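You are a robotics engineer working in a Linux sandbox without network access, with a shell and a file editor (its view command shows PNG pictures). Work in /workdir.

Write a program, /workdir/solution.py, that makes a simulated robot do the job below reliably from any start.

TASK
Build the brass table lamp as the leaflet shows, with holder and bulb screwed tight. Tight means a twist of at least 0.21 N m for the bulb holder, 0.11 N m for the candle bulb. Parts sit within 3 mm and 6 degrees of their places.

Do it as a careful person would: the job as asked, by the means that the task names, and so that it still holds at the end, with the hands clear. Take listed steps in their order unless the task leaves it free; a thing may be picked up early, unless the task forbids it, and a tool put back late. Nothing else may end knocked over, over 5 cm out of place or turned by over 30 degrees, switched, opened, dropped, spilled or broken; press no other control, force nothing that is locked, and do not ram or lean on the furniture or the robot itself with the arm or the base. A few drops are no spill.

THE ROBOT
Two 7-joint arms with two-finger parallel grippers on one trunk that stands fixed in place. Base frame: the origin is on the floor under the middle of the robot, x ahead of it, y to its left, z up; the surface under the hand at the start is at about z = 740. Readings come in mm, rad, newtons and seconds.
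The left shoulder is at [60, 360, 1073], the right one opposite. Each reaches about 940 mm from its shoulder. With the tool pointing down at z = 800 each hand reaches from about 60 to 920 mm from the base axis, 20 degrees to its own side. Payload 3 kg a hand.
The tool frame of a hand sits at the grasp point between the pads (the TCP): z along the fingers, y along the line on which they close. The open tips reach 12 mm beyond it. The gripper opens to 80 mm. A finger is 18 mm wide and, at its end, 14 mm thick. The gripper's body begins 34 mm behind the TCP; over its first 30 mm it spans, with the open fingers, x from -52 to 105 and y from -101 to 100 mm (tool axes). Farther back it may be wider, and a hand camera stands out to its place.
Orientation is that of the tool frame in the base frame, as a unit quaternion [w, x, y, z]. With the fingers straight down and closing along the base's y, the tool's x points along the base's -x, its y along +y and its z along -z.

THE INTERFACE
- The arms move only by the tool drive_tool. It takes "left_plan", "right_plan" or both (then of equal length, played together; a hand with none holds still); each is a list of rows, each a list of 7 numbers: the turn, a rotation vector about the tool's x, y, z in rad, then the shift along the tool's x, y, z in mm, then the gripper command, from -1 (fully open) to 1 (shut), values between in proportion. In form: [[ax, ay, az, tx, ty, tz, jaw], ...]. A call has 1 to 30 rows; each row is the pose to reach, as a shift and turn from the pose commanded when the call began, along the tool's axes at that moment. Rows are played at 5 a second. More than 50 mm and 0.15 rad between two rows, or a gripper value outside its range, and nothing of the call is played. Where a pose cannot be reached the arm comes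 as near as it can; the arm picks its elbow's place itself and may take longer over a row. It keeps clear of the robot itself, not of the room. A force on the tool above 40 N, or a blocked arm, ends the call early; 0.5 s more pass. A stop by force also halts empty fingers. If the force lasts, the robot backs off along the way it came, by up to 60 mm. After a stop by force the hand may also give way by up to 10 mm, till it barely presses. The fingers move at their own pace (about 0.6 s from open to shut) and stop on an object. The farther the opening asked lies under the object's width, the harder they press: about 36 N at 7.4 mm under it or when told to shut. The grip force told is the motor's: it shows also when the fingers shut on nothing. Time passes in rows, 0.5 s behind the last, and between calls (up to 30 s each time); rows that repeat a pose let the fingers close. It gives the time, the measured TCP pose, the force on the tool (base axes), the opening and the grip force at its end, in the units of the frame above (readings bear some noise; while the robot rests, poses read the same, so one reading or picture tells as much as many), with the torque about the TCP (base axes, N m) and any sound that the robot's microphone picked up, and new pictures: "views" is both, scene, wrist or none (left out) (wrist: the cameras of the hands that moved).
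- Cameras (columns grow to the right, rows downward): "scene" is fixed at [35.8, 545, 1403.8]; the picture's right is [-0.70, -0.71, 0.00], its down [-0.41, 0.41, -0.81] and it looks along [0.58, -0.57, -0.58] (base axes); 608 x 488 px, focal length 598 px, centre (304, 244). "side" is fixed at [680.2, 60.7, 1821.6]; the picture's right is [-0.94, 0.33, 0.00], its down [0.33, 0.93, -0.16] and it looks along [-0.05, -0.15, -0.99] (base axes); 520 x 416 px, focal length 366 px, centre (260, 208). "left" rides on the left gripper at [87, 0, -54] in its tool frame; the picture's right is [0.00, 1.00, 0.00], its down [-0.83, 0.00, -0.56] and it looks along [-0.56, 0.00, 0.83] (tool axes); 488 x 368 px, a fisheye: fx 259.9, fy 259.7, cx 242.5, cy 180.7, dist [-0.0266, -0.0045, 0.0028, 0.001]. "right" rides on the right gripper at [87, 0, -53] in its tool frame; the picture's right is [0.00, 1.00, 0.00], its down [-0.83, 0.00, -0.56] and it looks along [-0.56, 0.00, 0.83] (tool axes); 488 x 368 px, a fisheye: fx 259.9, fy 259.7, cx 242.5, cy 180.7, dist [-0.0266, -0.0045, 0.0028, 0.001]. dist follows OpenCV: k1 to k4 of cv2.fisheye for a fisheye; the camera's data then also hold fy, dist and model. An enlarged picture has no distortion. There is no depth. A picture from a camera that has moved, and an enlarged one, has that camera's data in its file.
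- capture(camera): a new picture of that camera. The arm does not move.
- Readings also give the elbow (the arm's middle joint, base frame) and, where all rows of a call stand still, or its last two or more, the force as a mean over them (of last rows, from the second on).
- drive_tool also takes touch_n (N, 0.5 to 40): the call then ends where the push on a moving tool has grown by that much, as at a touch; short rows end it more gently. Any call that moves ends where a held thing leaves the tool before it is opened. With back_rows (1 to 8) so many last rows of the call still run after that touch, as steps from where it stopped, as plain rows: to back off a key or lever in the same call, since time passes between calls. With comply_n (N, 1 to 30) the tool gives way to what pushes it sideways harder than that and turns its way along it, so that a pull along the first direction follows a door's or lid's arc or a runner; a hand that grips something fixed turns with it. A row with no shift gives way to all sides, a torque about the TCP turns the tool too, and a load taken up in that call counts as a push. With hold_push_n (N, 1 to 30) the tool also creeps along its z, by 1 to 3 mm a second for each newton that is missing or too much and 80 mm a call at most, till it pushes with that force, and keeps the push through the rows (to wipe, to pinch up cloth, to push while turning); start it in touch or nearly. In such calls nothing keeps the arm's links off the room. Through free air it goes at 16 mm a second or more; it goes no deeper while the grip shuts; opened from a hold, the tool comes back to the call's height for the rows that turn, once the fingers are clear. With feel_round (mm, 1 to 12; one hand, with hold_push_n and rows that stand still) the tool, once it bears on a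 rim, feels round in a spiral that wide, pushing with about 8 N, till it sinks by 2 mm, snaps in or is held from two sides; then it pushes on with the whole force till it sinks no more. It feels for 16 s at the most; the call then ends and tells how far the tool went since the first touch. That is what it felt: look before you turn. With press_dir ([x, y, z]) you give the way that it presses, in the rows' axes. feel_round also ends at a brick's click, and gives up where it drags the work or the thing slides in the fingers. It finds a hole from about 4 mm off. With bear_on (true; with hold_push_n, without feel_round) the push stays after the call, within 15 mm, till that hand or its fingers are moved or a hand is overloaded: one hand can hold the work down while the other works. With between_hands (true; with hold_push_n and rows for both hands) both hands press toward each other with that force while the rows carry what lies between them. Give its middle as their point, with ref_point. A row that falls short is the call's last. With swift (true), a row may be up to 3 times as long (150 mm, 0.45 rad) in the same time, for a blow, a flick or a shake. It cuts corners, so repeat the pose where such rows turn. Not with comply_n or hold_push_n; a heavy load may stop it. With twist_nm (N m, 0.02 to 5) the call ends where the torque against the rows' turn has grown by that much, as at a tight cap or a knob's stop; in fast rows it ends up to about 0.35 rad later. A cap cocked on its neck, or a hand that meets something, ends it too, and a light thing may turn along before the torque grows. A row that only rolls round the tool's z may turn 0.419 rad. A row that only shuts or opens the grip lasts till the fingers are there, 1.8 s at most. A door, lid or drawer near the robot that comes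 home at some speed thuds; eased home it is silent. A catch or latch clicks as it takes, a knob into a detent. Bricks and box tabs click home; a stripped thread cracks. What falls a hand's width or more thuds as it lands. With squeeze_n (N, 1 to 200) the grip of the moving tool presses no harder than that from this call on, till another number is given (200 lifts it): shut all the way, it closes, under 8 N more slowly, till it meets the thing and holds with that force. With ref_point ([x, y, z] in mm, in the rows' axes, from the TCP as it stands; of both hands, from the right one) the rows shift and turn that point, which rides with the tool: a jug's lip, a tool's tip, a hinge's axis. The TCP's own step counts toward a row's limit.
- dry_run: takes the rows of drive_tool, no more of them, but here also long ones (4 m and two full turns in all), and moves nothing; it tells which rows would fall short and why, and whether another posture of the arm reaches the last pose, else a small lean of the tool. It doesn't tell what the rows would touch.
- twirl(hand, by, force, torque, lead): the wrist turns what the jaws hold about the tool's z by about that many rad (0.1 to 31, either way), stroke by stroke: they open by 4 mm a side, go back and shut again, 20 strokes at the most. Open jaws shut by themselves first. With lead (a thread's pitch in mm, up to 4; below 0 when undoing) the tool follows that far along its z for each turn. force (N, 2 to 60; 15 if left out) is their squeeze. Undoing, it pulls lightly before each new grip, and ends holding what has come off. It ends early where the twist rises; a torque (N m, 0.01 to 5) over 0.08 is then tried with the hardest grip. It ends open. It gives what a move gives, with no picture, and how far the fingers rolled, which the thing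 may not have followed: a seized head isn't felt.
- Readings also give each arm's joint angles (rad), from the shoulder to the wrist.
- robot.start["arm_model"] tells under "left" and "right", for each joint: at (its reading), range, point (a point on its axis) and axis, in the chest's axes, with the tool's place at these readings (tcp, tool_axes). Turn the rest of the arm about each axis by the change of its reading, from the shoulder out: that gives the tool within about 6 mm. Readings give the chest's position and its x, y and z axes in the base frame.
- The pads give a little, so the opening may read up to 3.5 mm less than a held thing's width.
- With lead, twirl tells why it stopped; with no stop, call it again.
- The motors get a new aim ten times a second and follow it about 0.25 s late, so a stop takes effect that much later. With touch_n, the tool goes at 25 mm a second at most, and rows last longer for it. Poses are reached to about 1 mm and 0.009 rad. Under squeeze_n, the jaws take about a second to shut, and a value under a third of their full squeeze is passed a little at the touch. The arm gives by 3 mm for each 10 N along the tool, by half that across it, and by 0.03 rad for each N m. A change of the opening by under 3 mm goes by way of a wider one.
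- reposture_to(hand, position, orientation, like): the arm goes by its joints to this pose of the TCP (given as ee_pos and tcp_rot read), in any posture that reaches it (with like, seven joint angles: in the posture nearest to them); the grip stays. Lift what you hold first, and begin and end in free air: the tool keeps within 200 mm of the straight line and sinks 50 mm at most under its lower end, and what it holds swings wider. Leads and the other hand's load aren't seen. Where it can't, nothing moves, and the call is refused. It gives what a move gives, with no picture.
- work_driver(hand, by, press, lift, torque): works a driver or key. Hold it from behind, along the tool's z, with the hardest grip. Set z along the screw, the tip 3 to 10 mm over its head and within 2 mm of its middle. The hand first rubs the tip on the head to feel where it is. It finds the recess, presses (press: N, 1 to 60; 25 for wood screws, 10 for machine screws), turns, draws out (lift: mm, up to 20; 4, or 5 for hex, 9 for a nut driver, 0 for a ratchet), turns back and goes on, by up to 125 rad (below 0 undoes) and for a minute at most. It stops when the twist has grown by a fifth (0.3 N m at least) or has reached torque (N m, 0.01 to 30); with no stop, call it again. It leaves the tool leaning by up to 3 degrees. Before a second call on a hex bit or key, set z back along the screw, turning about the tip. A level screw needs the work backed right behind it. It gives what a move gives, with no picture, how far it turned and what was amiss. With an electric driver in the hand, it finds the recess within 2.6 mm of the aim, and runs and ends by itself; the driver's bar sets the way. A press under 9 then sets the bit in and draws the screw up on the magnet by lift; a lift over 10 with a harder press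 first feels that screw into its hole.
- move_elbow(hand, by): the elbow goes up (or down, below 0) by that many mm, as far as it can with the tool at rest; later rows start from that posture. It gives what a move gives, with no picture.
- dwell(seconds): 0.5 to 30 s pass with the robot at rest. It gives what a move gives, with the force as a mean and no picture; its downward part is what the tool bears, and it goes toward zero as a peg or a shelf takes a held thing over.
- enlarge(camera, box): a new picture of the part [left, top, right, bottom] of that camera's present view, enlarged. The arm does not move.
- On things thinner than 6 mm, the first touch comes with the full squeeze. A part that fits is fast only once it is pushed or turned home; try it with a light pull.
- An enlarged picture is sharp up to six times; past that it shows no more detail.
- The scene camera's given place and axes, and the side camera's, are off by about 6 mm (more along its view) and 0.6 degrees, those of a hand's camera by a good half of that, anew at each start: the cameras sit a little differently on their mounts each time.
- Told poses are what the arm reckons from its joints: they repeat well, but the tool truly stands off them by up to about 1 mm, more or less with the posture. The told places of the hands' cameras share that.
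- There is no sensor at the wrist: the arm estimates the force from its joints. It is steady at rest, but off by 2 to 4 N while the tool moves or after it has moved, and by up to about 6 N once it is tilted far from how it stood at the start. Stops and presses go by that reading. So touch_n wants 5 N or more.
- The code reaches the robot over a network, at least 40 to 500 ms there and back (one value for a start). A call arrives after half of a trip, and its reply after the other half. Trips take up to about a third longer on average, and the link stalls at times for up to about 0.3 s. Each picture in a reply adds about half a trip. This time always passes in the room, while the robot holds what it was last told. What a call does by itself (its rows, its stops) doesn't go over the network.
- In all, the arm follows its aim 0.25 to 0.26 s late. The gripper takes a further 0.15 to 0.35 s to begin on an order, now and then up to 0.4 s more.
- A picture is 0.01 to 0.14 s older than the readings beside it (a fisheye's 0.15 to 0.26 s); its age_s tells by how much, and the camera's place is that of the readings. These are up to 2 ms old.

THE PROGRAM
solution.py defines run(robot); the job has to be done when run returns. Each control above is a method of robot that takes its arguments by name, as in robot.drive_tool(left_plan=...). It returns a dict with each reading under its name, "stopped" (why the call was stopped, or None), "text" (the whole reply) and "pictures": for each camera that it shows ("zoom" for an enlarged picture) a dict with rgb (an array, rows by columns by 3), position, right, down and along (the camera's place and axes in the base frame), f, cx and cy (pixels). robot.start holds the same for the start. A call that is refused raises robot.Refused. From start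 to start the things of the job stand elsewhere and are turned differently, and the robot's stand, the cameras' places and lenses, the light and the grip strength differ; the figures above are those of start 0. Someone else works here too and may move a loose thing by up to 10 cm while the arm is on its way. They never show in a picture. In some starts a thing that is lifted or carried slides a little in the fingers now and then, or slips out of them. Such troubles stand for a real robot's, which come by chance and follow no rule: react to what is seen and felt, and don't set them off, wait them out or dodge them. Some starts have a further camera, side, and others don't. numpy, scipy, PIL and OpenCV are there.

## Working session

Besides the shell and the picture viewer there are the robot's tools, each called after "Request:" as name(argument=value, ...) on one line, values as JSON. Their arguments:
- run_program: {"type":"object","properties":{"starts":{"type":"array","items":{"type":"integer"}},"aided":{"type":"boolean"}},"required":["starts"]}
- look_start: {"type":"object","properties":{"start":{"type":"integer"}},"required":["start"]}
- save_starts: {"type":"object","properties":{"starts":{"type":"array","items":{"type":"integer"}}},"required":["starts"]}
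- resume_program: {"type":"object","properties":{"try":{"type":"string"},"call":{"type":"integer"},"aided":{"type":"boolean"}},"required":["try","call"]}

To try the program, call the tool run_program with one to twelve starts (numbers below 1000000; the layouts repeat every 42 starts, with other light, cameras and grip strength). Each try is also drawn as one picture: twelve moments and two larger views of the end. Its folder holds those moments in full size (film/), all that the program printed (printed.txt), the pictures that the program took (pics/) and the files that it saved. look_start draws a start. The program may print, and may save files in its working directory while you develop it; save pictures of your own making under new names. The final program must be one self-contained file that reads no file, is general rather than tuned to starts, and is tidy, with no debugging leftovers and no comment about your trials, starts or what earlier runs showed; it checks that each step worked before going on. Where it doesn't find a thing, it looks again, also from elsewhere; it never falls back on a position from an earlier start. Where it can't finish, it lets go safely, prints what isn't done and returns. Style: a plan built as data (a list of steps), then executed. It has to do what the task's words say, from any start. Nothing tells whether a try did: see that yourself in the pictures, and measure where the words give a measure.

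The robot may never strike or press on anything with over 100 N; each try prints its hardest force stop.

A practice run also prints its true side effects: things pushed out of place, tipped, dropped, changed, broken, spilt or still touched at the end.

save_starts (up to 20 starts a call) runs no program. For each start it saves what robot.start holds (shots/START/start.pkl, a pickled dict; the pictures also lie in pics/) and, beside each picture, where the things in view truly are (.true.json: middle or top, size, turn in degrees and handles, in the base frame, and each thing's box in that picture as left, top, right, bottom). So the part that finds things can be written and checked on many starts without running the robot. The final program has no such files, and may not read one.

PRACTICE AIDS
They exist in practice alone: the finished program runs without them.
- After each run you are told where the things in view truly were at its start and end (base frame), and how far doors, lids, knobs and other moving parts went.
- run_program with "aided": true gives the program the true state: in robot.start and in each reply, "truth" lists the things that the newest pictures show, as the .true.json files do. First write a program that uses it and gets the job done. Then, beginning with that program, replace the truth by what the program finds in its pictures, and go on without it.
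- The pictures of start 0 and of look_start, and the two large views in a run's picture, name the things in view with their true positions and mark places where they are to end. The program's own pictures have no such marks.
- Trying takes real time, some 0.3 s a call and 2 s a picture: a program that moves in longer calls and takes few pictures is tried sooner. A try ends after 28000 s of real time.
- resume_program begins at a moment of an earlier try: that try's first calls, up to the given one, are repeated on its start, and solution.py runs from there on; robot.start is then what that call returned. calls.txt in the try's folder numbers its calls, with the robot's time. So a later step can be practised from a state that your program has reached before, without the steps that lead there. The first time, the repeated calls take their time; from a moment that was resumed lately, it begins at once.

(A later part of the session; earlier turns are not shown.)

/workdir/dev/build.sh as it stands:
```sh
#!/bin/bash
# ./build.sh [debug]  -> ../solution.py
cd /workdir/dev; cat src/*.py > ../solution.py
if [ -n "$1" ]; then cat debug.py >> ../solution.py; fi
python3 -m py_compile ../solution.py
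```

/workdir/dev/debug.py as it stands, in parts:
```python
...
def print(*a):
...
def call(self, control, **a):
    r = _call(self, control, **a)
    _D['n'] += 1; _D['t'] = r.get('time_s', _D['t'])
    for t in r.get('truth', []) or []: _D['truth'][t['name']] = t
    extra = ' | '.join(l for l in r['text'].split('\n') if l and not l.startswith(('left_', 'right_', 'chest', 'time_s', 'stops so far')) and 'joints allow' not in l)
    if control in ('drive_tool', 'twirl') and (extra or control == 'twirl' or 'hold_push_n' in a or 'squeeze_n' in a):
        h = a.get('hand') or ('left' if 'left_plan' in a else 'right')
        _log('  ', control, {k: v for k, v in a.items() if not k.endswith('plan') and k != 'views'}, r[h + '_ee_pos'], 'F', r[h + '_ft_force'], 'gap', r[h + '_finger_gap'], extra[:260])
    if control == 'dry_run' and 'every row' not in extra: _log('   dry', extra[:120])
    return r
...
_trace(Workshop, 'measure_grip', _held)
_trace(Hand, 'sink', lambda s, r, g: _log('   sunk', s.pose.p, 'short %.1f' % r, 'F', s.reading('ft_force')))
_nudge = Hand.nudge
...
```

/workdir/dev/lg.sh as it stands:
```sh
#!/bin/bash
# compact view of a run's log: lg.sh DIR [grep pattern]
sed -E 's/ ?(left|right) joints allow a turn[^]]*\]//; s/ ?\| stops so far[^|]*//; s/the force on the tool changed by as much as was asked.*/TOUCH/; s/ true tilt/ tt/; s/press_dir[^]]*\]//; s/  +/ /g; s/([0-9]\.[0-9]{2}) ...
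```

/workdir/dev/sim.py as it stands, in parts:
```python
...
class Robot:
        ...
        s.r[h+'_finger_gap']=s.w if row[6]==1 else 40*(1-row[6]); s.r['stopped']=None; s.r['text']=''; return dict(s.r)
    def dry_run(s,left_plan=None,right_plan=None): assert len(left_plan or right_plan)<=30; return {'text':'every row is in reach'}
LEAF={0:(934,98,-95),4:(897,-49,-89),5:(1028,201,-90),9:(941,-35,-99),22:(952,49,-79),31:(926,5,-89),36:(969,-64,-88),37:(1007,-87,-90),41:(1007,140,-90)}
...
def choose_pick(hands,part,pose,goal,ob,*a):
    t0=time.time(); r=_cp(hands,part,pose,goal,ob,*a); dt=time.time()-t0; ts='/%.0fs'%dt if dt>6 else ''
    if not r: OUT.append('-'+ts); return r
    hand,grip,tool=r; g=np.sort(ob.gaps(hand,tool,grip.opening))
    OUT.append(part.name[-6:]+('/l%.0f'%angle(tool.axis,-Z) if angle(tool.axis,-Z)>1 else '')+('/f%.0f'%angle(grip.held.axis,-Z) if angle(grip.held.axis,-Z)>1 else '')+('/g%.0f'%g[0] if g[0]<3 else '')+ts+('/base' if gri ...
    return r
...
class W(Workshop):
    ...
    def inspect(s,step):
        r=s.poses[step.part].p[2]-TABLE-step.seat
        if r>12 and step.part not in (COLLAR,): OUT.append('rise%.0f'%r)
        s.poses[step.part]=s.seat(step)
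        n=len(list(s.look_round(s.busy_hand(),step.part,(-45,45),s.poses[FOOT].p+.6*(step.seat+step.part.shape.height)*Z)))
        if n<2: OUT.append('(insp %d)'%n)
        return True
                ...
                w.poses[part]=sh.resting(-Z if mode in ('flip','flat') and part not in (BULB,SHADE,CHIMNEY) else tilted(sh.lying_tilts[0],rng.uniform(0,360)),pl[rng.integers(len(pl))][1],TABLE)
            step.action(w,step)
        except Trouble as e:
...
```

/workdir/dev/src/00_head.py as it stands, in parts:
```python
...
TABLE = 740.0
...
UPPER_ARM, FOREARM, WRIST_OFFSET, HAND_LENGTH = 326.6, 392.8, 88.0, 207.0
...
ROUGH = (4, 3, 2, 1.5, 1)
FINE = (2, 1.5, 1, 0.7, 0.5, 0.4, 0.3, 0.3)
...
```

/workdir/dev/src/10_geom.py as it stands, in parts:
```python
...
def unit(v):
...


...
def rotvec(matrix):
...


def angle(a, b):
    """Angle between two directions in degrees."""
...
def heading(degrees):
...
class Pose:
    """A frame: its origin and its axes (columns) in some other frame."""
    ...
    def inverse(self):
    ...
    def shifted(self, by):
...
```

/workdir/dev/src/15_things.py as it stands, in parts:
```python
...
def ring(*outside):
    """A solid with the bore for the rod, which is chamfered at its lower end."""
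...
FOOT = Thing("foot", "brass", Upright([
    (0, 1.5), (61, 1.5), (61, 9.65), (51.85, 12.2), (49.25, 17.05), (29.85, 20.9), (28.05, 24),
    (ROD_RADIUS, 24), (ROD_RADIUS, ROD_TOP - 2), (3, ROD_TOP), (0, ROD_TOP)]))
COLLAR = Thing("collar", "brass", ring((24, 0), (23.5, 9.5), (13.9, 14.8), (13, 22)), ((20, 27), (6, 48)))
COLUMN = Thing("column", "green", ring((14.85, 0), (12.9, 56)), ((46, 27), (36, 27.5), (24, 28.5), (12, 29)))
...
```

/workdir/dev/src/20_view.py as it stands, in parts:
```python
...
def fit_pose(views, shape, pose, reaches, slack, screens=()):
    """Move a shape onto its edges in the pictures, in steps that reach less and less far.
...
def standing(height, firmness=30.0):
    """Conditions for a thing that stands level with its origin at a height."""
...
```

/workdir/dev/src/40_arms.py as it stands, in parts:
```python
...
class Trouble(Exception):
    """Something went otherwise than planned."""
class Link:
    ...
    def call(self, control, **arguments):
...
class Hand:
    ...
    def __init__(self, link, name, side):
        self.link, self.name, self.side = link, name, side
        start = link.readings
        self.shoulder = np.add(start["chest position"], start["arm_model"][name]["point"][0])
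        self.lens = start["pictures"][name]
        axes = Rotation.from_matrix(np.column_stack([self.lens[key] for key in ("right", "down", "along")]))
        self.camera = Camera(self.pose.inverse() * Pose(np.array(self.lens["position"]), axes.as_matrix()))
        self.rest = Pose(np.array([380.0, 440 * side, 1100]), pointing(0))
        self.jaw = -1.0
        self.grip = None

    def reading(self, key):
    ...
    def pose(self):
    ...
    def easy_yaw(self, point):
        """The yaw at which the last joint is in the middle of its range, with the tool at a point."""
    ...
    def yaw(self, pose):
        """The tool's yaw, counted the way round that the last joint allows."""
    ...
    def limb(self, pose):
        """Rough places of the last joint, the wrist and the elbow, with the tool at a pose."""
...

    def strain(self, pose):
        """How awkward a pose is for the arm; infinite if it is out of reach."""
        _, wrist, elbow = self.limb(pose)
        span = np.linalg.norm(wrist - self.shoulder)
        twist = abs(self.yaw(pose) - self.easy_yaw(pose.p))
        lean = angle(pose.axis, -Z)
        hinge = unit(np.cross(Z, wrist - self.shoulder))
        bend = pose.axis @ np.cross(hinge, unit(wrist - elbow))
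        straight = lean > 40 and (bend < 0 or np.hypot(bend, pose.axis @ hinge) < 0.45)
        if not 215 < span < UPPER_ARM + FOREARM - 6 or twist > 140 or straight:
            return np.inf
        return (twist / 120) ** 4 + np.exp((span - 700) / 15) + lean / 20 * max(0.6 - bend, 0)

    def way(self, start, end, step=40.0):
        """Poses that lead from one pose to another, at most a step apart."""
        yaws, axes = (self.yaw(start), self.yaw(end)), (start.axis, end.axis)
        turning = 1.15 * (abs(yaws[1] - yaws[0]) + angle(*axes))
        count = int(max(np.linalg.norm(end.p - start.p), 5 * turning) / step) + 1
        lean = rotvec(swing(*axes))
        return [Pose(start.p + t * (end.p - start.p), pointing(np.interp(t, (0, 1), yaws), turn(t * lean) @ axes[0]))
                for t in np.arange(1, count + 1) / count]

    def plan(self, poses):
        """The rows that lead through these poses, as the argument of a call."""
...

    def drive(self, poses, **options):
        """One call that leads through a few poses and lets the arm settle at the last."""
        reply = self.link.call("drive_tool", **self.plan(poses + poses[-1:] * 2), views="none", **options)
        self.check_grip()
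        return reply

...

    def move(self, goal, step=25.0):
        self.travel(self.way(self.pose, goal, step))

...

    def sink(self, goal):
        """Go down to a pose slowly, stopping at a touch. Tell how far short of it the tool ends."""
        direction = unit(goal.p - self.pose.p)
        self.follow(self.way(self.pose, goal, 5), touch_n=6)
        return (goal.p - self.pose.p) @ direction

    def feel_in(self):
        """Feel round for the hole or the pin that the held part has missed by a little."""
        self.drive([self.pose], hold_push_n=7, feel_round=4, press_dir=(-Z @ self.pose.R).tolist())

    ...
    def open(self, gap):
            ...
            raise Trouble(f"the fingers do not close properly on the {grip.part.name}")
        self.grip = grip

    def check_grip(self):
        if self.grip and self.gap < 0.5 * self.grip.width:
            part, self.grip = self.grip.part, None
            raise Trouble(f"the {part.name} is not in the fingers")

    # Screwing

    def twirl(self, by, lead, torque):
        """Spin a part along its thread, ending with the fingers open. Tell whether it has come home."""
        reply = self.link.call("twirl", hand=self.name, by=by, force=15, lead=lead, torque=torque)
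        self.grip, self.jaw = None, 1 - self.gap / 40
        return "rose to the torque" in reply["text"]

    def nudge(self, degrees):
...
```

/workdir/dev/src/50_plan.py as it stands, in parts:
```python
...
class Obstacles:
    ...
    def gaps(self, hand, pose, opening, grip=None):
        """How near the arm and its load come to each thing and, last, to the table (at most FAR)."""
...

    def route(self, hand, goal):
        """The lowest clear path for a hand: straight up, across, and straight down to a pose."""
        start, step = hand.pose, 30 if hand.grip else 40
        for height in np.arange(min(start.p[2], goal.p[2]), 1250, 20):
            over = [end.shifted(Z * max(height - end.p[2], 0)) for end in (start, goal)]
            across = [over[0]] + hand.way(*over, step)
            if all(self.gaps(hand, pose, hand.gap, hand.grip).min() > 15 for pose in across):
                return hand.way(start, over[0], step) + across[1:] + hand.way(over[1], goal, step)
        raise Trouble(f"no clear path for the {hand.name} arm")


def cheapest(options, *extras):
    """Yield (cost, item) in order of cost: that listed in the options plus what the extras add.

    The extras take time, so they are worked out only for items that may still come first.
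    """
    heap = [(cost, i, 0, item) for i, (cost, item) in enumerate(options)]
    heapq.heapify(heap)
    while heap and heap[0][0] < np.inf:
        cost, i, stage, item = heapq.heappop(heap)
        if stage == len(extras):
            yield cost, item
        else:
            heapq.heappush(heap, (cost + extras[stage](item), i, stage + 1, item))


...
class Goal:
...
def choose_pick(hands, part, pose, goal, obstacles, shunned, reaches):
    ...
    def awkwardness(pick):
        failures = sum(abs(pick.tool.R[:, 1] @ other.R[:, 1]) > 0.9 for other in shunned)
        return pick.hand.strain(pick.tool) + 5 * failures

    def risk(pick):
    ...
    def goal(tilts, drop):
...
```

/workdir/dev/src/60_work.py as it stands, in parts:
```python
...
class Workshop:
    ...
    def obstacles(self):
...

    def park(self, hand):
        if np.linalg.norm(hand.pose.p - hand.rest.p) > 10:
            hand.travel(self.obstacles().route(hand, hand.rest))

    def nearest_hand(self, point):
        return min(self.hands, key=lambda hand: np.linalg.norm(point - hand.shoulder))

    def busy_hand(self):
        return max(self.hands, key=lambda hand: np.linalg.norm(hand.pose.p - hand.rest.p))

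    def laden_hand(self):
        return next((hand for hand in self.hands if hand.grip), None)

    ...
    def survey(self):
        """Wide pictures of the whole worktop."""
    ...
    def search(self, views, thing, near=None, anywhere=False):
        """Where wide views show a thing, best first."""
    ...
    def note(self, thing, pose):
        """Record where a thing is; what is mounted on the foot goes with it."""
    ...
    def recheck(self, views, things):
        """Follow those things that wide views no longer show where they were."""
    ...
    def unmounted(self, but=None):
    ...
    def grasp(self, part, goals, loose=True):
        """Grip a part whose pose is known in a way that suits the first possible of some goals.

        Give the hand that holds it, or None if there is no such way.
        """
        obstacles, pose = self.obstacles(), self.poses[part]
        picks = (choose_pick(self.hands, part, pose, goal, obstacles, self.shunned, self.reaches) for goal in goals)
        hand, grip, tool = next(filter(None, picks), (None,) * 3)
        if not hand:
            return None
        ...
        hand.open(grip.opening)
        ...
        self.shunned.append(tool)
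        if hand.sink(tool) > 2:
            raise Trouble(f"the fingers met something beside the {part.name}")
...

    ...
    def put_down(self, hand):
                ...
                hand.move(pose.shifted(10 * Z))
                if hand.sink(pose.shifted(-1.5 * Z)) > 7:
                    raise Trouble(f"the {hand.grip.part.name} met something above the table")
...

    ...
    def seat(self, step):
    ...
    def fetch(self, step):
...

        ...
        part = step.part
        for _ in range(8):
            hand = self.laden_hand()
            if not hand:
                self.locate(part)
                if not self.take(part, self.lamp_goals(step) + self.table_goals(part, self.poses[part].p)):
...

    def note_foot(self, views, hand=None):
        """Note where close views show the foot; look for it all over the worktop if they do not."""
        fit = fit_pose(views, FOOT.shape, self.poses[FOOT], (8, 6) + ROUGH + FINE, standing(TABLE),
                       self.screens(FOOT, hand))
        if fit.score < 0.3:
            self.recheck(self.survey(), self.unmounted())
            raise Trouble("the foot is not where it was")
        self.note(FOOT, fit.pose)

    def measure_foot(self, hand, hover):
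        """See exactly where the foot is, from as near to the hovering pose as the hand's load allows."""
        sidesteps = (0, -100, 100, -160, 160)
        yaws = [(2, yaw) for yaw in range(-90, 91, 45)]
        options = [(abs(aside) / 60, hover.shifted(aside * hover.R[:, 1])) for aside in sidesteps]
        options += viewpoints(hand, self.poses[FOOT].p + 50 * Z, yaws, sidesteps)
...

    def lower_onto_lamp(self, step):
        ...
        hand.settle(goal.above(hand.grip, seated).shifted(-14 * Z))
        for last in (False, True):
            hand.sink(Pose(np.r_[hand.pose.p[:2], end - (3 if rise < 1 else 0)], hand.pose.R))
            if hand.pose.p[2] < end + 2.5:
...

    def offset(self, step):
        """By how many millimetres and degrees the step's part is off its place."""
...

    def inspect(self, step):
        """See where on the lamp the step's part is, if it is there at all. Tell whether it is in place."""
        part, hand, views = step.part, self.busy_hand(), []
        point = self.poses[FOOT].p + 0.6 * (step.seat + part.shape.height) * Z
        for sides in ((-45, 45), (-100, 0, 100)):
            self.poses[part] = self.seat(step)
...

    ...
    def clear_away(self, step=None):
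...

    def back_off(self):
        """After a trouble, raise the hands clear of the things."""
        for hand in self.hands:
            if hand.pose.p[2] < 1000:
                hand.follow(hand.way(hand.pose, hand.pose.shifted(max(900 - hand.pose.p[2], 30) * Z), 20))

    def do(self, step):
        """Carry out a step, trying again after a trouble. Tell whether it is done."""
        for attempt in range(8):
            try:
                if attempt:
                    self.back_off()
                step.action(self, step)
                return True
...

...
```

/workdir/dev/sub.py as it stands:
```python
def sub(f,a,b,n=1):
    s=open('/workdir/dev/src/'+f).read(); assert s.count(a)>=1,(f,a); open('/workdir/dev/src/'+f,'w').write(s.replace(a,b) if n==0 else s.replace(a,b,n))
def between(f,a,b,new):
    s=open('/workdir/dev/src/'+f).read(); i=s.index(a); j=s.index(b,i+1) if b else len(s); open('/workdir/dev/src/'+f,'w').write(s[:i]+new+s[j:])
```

```bash
cd /workdir; grep -h "held \[" runs/019_start*/log.txt runs/020_start*/log.txt >/dev/null; for d in runs/019_start* runs/020_start*; do echo -n "$d: "; dev/lg.sh $d 'pick |held \[' 260 | python3 -c "
import sys,re,numpy as np
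last=None;out=[]
for l in sys.stdin:
    m=re.search(r'held \[([^]]*)\]',l)
    if not m: continue
    v=np.array(m.group(1).split(),float)
    if 'pick' in l: last=v
    elif last is not None: out.append('%.1f'%np.linalg.norm(v-last))
print(' '.join(out))"; grep -c "left the tool" $d/log.txt; done | paste - -
```

```text
runs/019_start0: 0.3 0.5 1.0 0.6 0.6 0.9 0.6 0.7 1.4	0
runs/019_start16: 2.3 0.3 0.0 0.9 1.0 0.3 0.3	0
runs/019_start18: 4.0 0.7 1.2 0.5 0.9 0.7 2.6 5.7 6.2 6.6	0
runs/019_start2: 0.8 1.7 1.0 0.4 1.0 1.8 0.9 0.4 0.7 0.4 0.3 0.2 1.4 0.8 0.4 0.9 0.6 0.7 1.4 0.6 1.3 1.0 0.3 1.1 0.4 0.9 0.1 0.3 0.6 0.3 1.1 0.5 0.4 0.8 1.1 0.4 0.5 0.8	0
runs/019_start22: 0.5 1.8 0.2 0.7 0.9	1
runs/019_start25: 0.4 2.1 0.5 0.7 0.5 1.3 0.5 0.6 1.2 3.8	2
runs/019_start3: 0.4 0.6 0.4 0.6 0.4 0.7 0.2 0.6 0.7	0
runs/019_start32: 0.8 0.6 2.4 0.5 0.2 1.7 0.8 0.4 0.1 2.7	0
runs/019_start36: 1.6 0.6 0.9 1.2 0.3 0.3 0.2 0.5	0
runs/019_start4: 0.4 0.5 1.6 0.9 0.9 0.2 0.2 0.4 0.9	0
runs/019_start5: 0.2 1.0 1.9 0.7 0.6	0
runs/019_start9: 0.4 0.3 1.7 0.3 0.3 0.5 0.8 1.7 0.8 1.1	0
runs/020_start11: 0.4	4
runs/020_start12: 0.1 0.0 0.1 0.3 0.4 0.5 0.2 0.1 0.2	0
runs/020_start13: 0.1 0.1 0.2 0.2 6.4 0.3 0.2 0.1 0.1	1
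runs/020_start15: 0.4 0.4 0.5 0.2 0.1 0.4 0.2 0.5 0.3	0
runs/020_start16: 0.6 0.2	0
runs/020_start18: 0.2 0.3 0.1 0.2 0.3 0.4 0.2 0.2 0.1	1
runs/020_start19: 0.2 0.1 0.7 0.2 0.1 0.1 0.0 0.2 0.3	0
runs/020_start2: 0.6 0.9 0.3 0.2 0.3 0.1 1.8 0.1 0.1 0.3	0
runs/020_start22: 0.2 0.1 0.2 0.2 0.3 0.2 0.1 0.9 1.3	1
runs/020_start36: 0.1 0.0 0.3 0.1 0.2 0.5 0.4 0.3 0.3	0
runs/020_start5: 0.1	0
runs/020_start6: 2.1 0.5 0.3 3.9 0.4 0.3 0.4 0.1	1
```

```bash
cd /workdir; for d in runs/019_start22 runs/019_start25 runs/020_start18 runs/020_start22 runs/020_start13; do echo "== $d"; dev/lg.sh $d '.' 200 | grep -E -B3 -A12 "left the tool" | grep -E "sunk|left the tool|identify|PRINT" | head -9; done; dev/lg.sh runs/020_start13 'cup' 200 | tail -8;  dev/lg.sh runs/019_start18 'fit_held|held \[|PRINT' 200 | tail -18
```

```text
== runs/019_start22
 88 154.6 sunk [687.7 397.4 767.8] short -0.6 F [-0.2 1.4 0.6]
 96 166.0 drive_tool {} [661.7, 57.3, 950.8] F [0.0, -0.8, 0.0] gap 0.0 heard: thud | stopped in row 5 (left hand): the held thing left the tool; the commanded pose is now the measured one
 96 166.0 PRINT Slide the collar onto the rod: the collar is not in the fingers.
 115 188.6 identify 3.0s score 0.85 column at [604.8 246. 777.6] tilt 0.0 | err [ 0.8 -0. -0.4] tt 0
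== runs/019_start25
 87 142.8 sunk [377.7 45.5 769.2] short 0.1 F [ 0.5 0. -1.1]
 95 152.3 drive_tool {} [526.4, 19.3, 947.9] F [2.3, -0.1, -3.1] gap 0.0 heard: thud | stopped in row 12 (left hand): the held thing left the tool; the commanded pose is now the measured one
 95 152.3 PRINT Slide the collar onto the rod: the collar is not in the fingers.
 141 227.8 identify 3.8s score 0.76 collar at [441.3 -1.5 750.3] tilt 0.0 | err [ 0.3 -0.5 -0.7] tt 0
 257 426.4 sunk [493.9 278.1 756.9] short 0.5 F [ 1.5 0.1 -0.7]
 262 433.8 drive_tool {} [493.2, 277.6, 781.0] F [1.3, 0.8, -1.7] gap 0.0 stopped in row 5 (left hand): the held thing left the tool; the commanded pose is now the measured one
 262 433.8 PRINT Slide the bead on: the bead is not in the fingers.
 293 479.4 identify 2.6s score 0.64 bead at [496.1 278.7 753.4] tilt 0.0 | err [-0.9 -0.3 0.4] tt 0
== runs/020_start18
 283 466.7 sunk [ 691.7 -251.5 782. ] short -0.4 F [-1.7 1.8 -2.1]
 286 472.0 drive_tool {} [691.9, -252.2, 807.4] F [-0.2, 2.3, -2.6] gap 0.0 stopped in row 5 (right hand): the held thing left the tool; the commanded pose is now the measured one
 286 472.0 PRINT Screw the bulb holder tight: the bulb holder is not in the fingers.
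 317 519.0 identify 8.8s score 0.54 bulb holder at [ 689.8 -250.9 769.6] tilt 0.0 | err [-0.2 0.1 -0.4] tt 0
== runs/020_start22
 166 293.0 sunk [533.4 52.6 758.4] short -0.2 F [0.8 0. 0.3]
 173 302.4 drive_tool {} [660.2, 59.7, 939.2] F [0.8, -0.5, -0.3] gap 0.0 heard: thud | stopped in row 12 (left hand): the held thing left the tool; the commanded pose is now the measured one
 173 302.4 PRINT Slide the bead on: the bead is not in the fingers.
== runs/020_start13
 88 158.6 sunk [372.7 172.9 768.2] short -0.3 F [-0.7 -2. 0.8]
 96 167.7 drive_tool {} [371.2, 172.4, 915.3] F [-0.1, -0.1, 0.4] gap 9.6 heard: thud | stopped in row 6 (left hand): the held thing left the tool; the commanded pose is now the measured one
 96 167.7 PRINT Slide the collar onto the rod: the collar is not in the fingers.
 299 478.1 identify 4.7s score 0.73 cup at [694.8 -65.3 756.8] tilt 17.9 | err [0.8 1.7 0.8] tt 18
 299 478.1 grasp cup 
 303 488.8 fit_pose 0.1s score 0.50 cup at [694.5 -65.3 756.8] tilt 17.9 | err [0.5 1.7 0.8] tt 18
 314 504.1 fit_held 0.2s score 0.53 cup at [358.7 25.2 922.4] tilt 1.0 | err [-0.3 1.2 0.4] tt 1
 322 515.7 inspect Slide the cup on, open side up
 328 523.2 fit_mounted 0.1s score 0.51 cup at [358.2 25.1 895.5] tilt 0.3 | err [0.2 1.1 0.5] tt 0
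 459 898.3 do Stand the chimney in the cup
 497 960.5 inspect Stand the chimney in the cup
 388 696.9 held [-0.3 0.3 8.6] axis deg [0.7 0.3] gap 31.5 j [ -5. 19. 39. 110. -15. 56. -40.]
 432 835.1 PRINT The bulb is tight at 0.40 N m.
 447 867.8 pick 5.0s left [765.9 -40.5 772. ] yaw 41 lean 35 held [20.8 0. 21. ] [-49.6 0. ] open 64 gaps [ 2.1 5.3 20. ]
 479 930.5 PRINT Stand the chimney in the cup: the foot is not where it was.
 503 978.8 PRINT Stand the chimney in the cup: the foot is not where it was.
 527 1027.2 PRINT Stand the chimney in the cup: the foot is not where it was.
 551 1075.5 PRINT Stand the chimney in the cup: the foot is not where it was.
 575 1123.8 PRINT Stand the chimney in the cup: the foot is not where it was.
 599 1172.5 PRINT Stand the chimney in the cup: the foot is not where it was.
 623 1221.3 PRINT Stand the chimney in the cup: the foot is not where it was.
 647 1270.0 PRINT Stand the chimney in the cup: the foot is not where it was.
 653 1286.7 fit_held 0.2s score 0.37 chimney at [334.9 -0.2 824.5] tilt 6.0 | err [7.9 4.8 9.5] tt 17
 653 1286.7 held [16. -1.6 23.6] axis deg [-46.5 2.3] gap 48.5 j [ 141. -85. -106. 123. -31. 71. -98.]
 659 1293.5 fit_held 0.2s score 0.42 chimney at [340.2 0.1 822.2] tilt 1.2 | err [ 7.2 5.1 10.2] tt 12
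 659 1293.5 held [15.3 -1.9 23.2] axis deg [-45.9 2.6] gap 48.5 j [ 140. -83. -106. 125. -35. 67. -98.]
 665 1300.0 fit_held 0.2s score 0.42 chimney at [339.3 -0.5 821.1] tilt 0.8 | err [ 6.3 4.5 10.1] tt 11
 665 1300.0 held [15.1 -1.8 23.8] axis deg [-45.5 2.6] gap 48.5 j [ 140. -82. -106. 126. -36. 66. -98.]
 667 1302.6 PRINT Not done: Stand the chimney in the cup; Set the shade on the chimney; Take the hands away.
```

```bash
cd /workdir/dev; python3 - <<'E'
from sub import *
# collar
sub('15_things.py','''ring((24, 0), (23.5, 9.5), (13.9, 14.8), (13, 22)), ((20, 27), (6, 48)))''','''ring((24, 0), (23.5, 9.5), (13.9, 14.8), (13, 22)), ((5.5, 48), (7, 48)), 60)''')
# arms
sub('40_arms.py','''        self.jaw = -1.0
        self.grip = None
''','''        self.posture = self.reading("joint angles").tolist()
        self.jaw = -1.0
        self.grip = None
''')
between('40_arms.py','    def strain(self, pose):','    def way(self','''    def span(self, pose):
        return np.linalg.norm(self.limb(pose)[1] - self.shoulder)

    def strain(self, pose):
        """How awkward a pose is for the arm; infinite if it is out of reach."""
        _, wrist, elbow = self.limb(pose)
        span = np.linalg.norm(wrist - self.shoulder)
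        twist = abs(self.yaw(pose) - self.easy_yaw(pose.p))
        lean = angle(pose.axis, -Z)
        hinge = unit(np.cross(Z, wrist - self.shoulder))
        bend = pose.axis @ np.cross(hinge, unit(wrist - elbow))
        straight = bend < 0 or (lean > 40 and np.hypot(bend, pose.axis @ hinge) < 0.45)
        if not 215 < span < UPPER_ARM + FOREARM - 6 or twist > 140 or straight:
            return np.inf
        folding = np.exp((span - 700) / 15) + np.exp((240 - span) / 15)
        return (twist / 120) ** 4 + folding + lean / 20 * max(0.6 - bend, 0)

    def drawn_in(self, pose, span):
        """A pose moved on its level toward the shoulder, till the arm spans no more than so much."""
        x, y, z = self.limb(pose)[1] - self.shoulder
        excess = np.hypot(x, y) - np.sqrt(max(span ** 2 - z ** 2, 0))
        return pose.shifted(-max(excess, 0) * unit([x, y, 0]))

''')
between('40_arms.py','    def drive(self','    def move(self','''    def command(self, control, **arguments):
        """Make a call that moves the arm. If the held part is lost in it, the fingers open at once."""
        reply, grip = self.link.call(control, **arguments), self.grip
        if grip and (self.gap < 0.5 * grip.width or "left the tool" in reply["text"]):
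            self.open(grip.opening)
            raise Trouble(f"the {grip.part.name} has slipped from the fingers")
        return reply

    def drive(self, poses, **options):
        """One call that leads through a few poses and lets the arm settle at the last."""
        return self.command("drive_tool", **self.plan(poses + poses[-1:] * 2), views="none", **options)

    def is_at(self, pose):
        miss = pose.inverse() * self.pose
        return np.linalg.norm(miss.p) < 5 and np.linalg.norm(rotvec(miss.R)) < 0.05

    def follow(self, poses, **options):
        """Drive through any number of poses. Tell whether the arm has come through."""
        batches = (poses[i:i + 20] for i in range(0, len(poses), 20))
        return all(not self.drive(batch, **options)["stopped"] and self.is_at(batch[-1]) for batch in batches)

    def travel(self, poses):
        if not self.follow(poses):
            raise Trouble(f"the {self.name} arm did not get through")

    def unwind(self):
        """Go to rest by the joints, which takes out the twists that they gather on long ways."""
        orientation = np.roll(Rotation.from_matrix(self.rest.R).as_quat(), 1)
        self.command("reposture_to", hand=self.name, position=self.rest.p.tolist(),
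                     orientation=orientation.tolist(), like=self.posture)

''')
between('40_arms.py','    def sink(self','    def feel_in','''    def sink(self, goal, leeway):
        """Go down to a pose slowly, stopping at a touch. Tell whether the tool has come near enough.

        Forces are read with errors, so a touch counts only if it comes again at the same place.
        """
        direction, short = unit(goal.p - self.pose.p), np.inf
        for _ in range(6):
            self.follow(self.way(self.pose, goal, 5), touch_n=6)
            before, short = short, (goal.p - self.pose.p) @ direction
            if short < leeway or before - short < 1:
                break
        return short < leeway

''')
between('40_arms.py','    def check_grip(self)','    # Screwing','')
# route
between('50_plan.py','    def route(self','def cheapest','''    def route(self, hand, goal):
        """The lowest clear path for a hand: up, across, and down to a pose."""
        start, step = hand.pose, 30 if hand.grip else 40
        span = max(hand.span(start), hand.span(goal), 700)
        for height in np.arange(min(start.p[2], goal.p[2]), 1250, 20):
            stations = [start, *(end.shifted(Z * max(height - end.p[2], 0)) for end in (start, goal)), goal]
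            up, across, down = ([hand.drawn_in(pose, span) for pose in hand.way(*leg, step)]
                                for leg in zip(stations, stations[1:]))
            if all(self.gaps(hand, pose, hand.gap, hand.grip).min() > 15 for pose in up[-1:] + across):
                return up + across + down
        raise Trouble(f"no clear path for the {hand.name} arm")


''')
sub('50_plan.py','''        failures = sum(abs(pick.tool.R[:, 1] @ other.R[:, 1]) > 0.9 for other in shunned)
        return pick.hand.strain(pick.tool) + 5 * failures
''','''        hand, _, tool = pick
        failures = sum(abs(tool.R[:, 1] @ other.R[:, 1]) > 0.9 and np.linalg.norm(tool.p - other.p) < 12
                       for other in shunned)
        return max(hand.strain(tool), hand.strain(tool.shifted(80 * Z))) + 5 * failures
''')
# work
between('60_work.py','    def park(self','    def nearest_hand','''    def park(self, hand):
        """Take a hand to rest. An arm whose joints do not let it follow the path goes on by them."""
        if not hand.is_at(hand.rest):
            if not hand.follow(self.obstacles().route(hand, hand.rest)) and self.link.readings["stopped"]:
                raise Trouble(f"the {hand.name} arm has met something")
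            hand.unwind()

''')
between('60_work.py','    def busy_hand','    def laden_hand','')
sub('60_work.py','''        part, hand, views = step.part, self.busy_hand(), []
        point = self.poses[FOOT].p + 0.6 * (step.seat + part.shape.height) * Z
''','''        part, views = step.part, []
        point = self.poses[FOOT].p + 0.6 * (step.seat + part.shape.height) * Z
        hand = min(self.hands, key=lambda hand: np.linalg.norm(hand.pose.p - point))
''')
sub('60_work.py','if hand.sink(tool) > 2:','if not hand.sink(tool, 2):')
sub('60_work.py','if hand.sink(pose.shifted(-1.5 * Z)) > 7:','if not hand.sink(pose.shifted(-1.5 * Z), 7):')
between('60_work.py','    def note_foot','    def measure_foot','''    def note_foot(self, views, hand=None):
        """Note where close views show the foot; look for it all over the worktop if they do not."""
        known, screens = self.poses[FOOT], self.screens(FOOT, hand)
        for shift in [0 * X] + [far * heading(yaw) for far in (10, 20) for yaw in range(0, 360, 600 // far)]:
            fit = fit_pose(views, FOOT.shape, known.shifted(shift), (8, 6) + ROUGH + FINE, standing(TABLE), screens)
            if fit.score > 0.3:
                return self.note(FOOT, fit.pose)
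        views = self.survey()
        for fit in self.search(views, FOOT, known.p, anywhere=True)[:1]:
            self.note(FOOT, fit.pose)
        self.recheck(views, self.unmounted(but=FOOT))
        raise Trouble("the foot is not where it was")

''')
between('60_work.py','''        for last in (False, True):
            hand.sink(''','    def offset','''        beyond = 3 if rise < 1 else 0
        for last in (False, True):
            down = hand.sink(Pose(np.r_[hand.pose.p[:2], end - beyond], hand.pose.R), beyond + 3)
            if down or (hand.pose * hand.grip.held).p[2] < seat.p[2] + goal.rod - 10:
                return hand
            if not last:
                hand.feel_in()
        raise Trouble(f"the {step.part.name} does not go down into place")

''')
between('60_work.py','    def back_off','    def do(self','''    def back_off(self):
        """Raise the hands clear of the things and take them to rest."""
        for hand in self.hands:
            if hand.pose.p[2] < 1000:
                hand.follow(hand.way(hand.pose, hand.pose.shifted(max(900 - hand.pose.p[2], 30) * Z), 20))
        self.clear_away()

''')
sub('60_work.py','''        for attempt in range(8):
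            try:
                if attempt:
                    self.back_off()
''','''        for _ in range(8):
            try:
                self.back_off()
''')
E
sed -i "s/_trace(Hand, 'sink', lambda s, r, g: _log('   sunk', s.pose.p, 'short %.1f' % r,/_trace(Hand, 'unwind', lambda s, r: _log('   unwound', s.name, s.pose.p, np.degrees(s.reading('joint angles')).round()))\n_trace(Hand, 'sink', lambda s, r, g, l: _log('   sunk', s.pose.p, r, 'short %.1f' % (s.pose.p[2] - g.p[2]),/; s/if control in ('drive_tool', 'twirl') and/if control in ('drive_tool', 'twirl', 'reposture_to') and/; s/if not k.endswith('plan') and k != 'views'/if not k.endswith('plan') and k not in ('views', 'like', 'orientation', 'position')/" debug.py
sed -i "s/s.busy_hand()/min(s.hands,key=lambda h:np.linalg.norm(h.pose.p-s.poses[FOOT].p))/; s/^    def dry_run/    def reposture_to(s,hand,position,orientation,like): s.r[hand+'_ee_pos']=position; s.r[hand+'_tcp_rot']=orientation; s.r['text']=''; return dict(s.r)\n    def dry_run/; s/            step.action(w,step)/            w.back_off(); step.action(w,step)/; s/+('\/base' if grip.width==48 else '')/+('\/X' if hand.side*pose.p[1]<-120 else '')/" sim.py
export OMP_NUM_THREADS=1; (python3 sim.py as $(seq 0 2 41) > a.out 2>&1 &) ; timeout 570 python3 sim.py as $(seq 1 2 41) > b.out 2>&1; sleep 5; sort -n a.out b.out | cut -c1-220
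```

```text
0 collar column rise35 bead sleeve cup holder bulb himney shade sim 460 cpu 17
1 collar column rise35 bead sleeve cup holder bulb himney shade sim 476 cpu 18
2 collar column/l22/f70 bead sleeve/l20/f20 cup - holder/l20/f70 holder bulb himney shade sim 517 cpu 25
3 collar column rise35 bead/l20/f20 sleeve cup holder bulb himney shade sim 477 cpu 14
4 collar column/l22/f70/7s/X bead sleeve cup holder/X bulb himney shade sim 497 cpu 18
5 collar column/l30/f30 rise32 bead sleeve cup holder bulb himney shade/l10/f10/g3 sim 476 cpu 14
6 collar column/l22/f70 bead sleeve cup holder bulb himney shade sim 481 cpu 16
7 collar column rise35 bead sleeve cup (2 views) holder/X bulb himney shade sim 467 cpu 14
8 collar column/l10/f10 rise35 bead sleeve cup holder bulb himney shade sim 456 cpu 10
9 collar/7s column rise35 bead sleeve/l10/f90/g2/6s cup holder bulb himney/l10/f10 shade sim 481 cpu 21
10 collar column rise35 bead/l10/f10 sleeve cup holder bulb himney shade sim 467 cpu 14
11 collar column rise35 bead sleeve/l30/f60 cup holder bulb himney shade sim 480 cpu 14
12 collar column/l10/f10 rise35 bead sleeve cup -/8s holder/l20/f20 holder bulb himney shade sim 502 cpu 23
13 collar column rise35 bead sleeve cup holder bulb himney shade sim 454 cpu 12
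14 collar column rise35 bead sleeve cup holder bulb himney/l20/f20 shade sim 467 cpu 13
15 collar column rise32 bead sleeve cup holder bulb himney/l30/f60 shade sim 486 cpu 17
16 collar column rise35 bead/l34/f60/X sleeve cup holder bulb himney shade sim 483 cpu 15
17 collar column rise35 bead sleeve cup holder bulb himney shade sim 456 cpu 11
18 collar/l10/f10/g2/8s column rise35 bead sleeve cup holder bulb himney/l30/f60 shade sim 476 cpu 16
19 collar column rise35 bead sleeve cup -/8s holder/l20/f20 holder bulb himney shade sim 486 cpu 21
20 collar column/l12/f80/7s bead/l38/f50 sleeve cup holder bulb himney shade sim 491 cpu 20
21 collar column rise35 bead sleeve cup holder bulb himney shade sim 473 cpu 11
22 collar column rise35 bead sleeve cup holder bulb himney/l30/f60 shade sim 481 cpu 13
23 collar column rise35 bead sleeve cup holder bulb himney shade sim 487 cpu 10
24 collar column/l20/f20 rise34 bead sleeve cup holder bulb himney shade sim 465 cpu 13
25 collar column/l10/f90 rise30 bead sleeve cup holder bulb himney shade sim 498 cpu 18
26 collar column rise35 bead sleeve cup holder bulb himney shade sim 473 cpu 12
27 collar column rise35 bead sleeve cup holder bulb himney shade sim 464 cpu 10
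28 collar column rise35 bead sleeve (2 views) cup/X holder bulb himney shade sim 470 cpu 11
29 collar column rise35 bead sleeve cup holder bulb himney shade sim 470 cpu 13
30 collar column rise35 bead sleeve cup holder bulb himney shade sim 467 cpu 10
31 collar column/l10/f10 rise35 bead sleeve/l10/f80 cup holder/X bulb himney shade sim 489 cpu 18
32 collar column rise35 bead sleeve cup -/16s holder/l30/f30/7s holder bulb himney shade sim 491 cpu 38
33 collar column/l10/f10 rise35 bead sleeve cup holder bulb himney shade sim 483 cpu 12
34 collar column rise35 bead sleeve cup holder bulb himney shade sim 462 cpu 11
35 collar column rise35 bead sleeve cup holder bulb himney shade/l10/f10/g3 sim 481 cpu 11
37 collar/6s column rise35 bead sleeve cup holder bulb himney shade sim 472 cpu 15
39 collar column rise35 bead sleeve cup/l10/f10 holder bulb himney/l20/f20 shade sim 472 cpu 12
41 collar column/l22/f70 bead sleeve cup/l10/f10 holder bulb himney/l30/f30 shade/l10/f10/g3 sim 504 cpu 17
```

```bash
cd /workdir/dev; sort -n a.out | tail -3; ./build.sh debug
```

```text
30 collar column rise35 bead sleeve cup holder bulb himney shade sim 467 cpu 10
32 collar column rise35 bead sleeve cup -/16s holder/l30/f30/7s holder bulb himney shade sim 491 cpu 38
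34 collar column rise35 bead sleeve cup holder bulb himney shade sim 462 cpu 11
```

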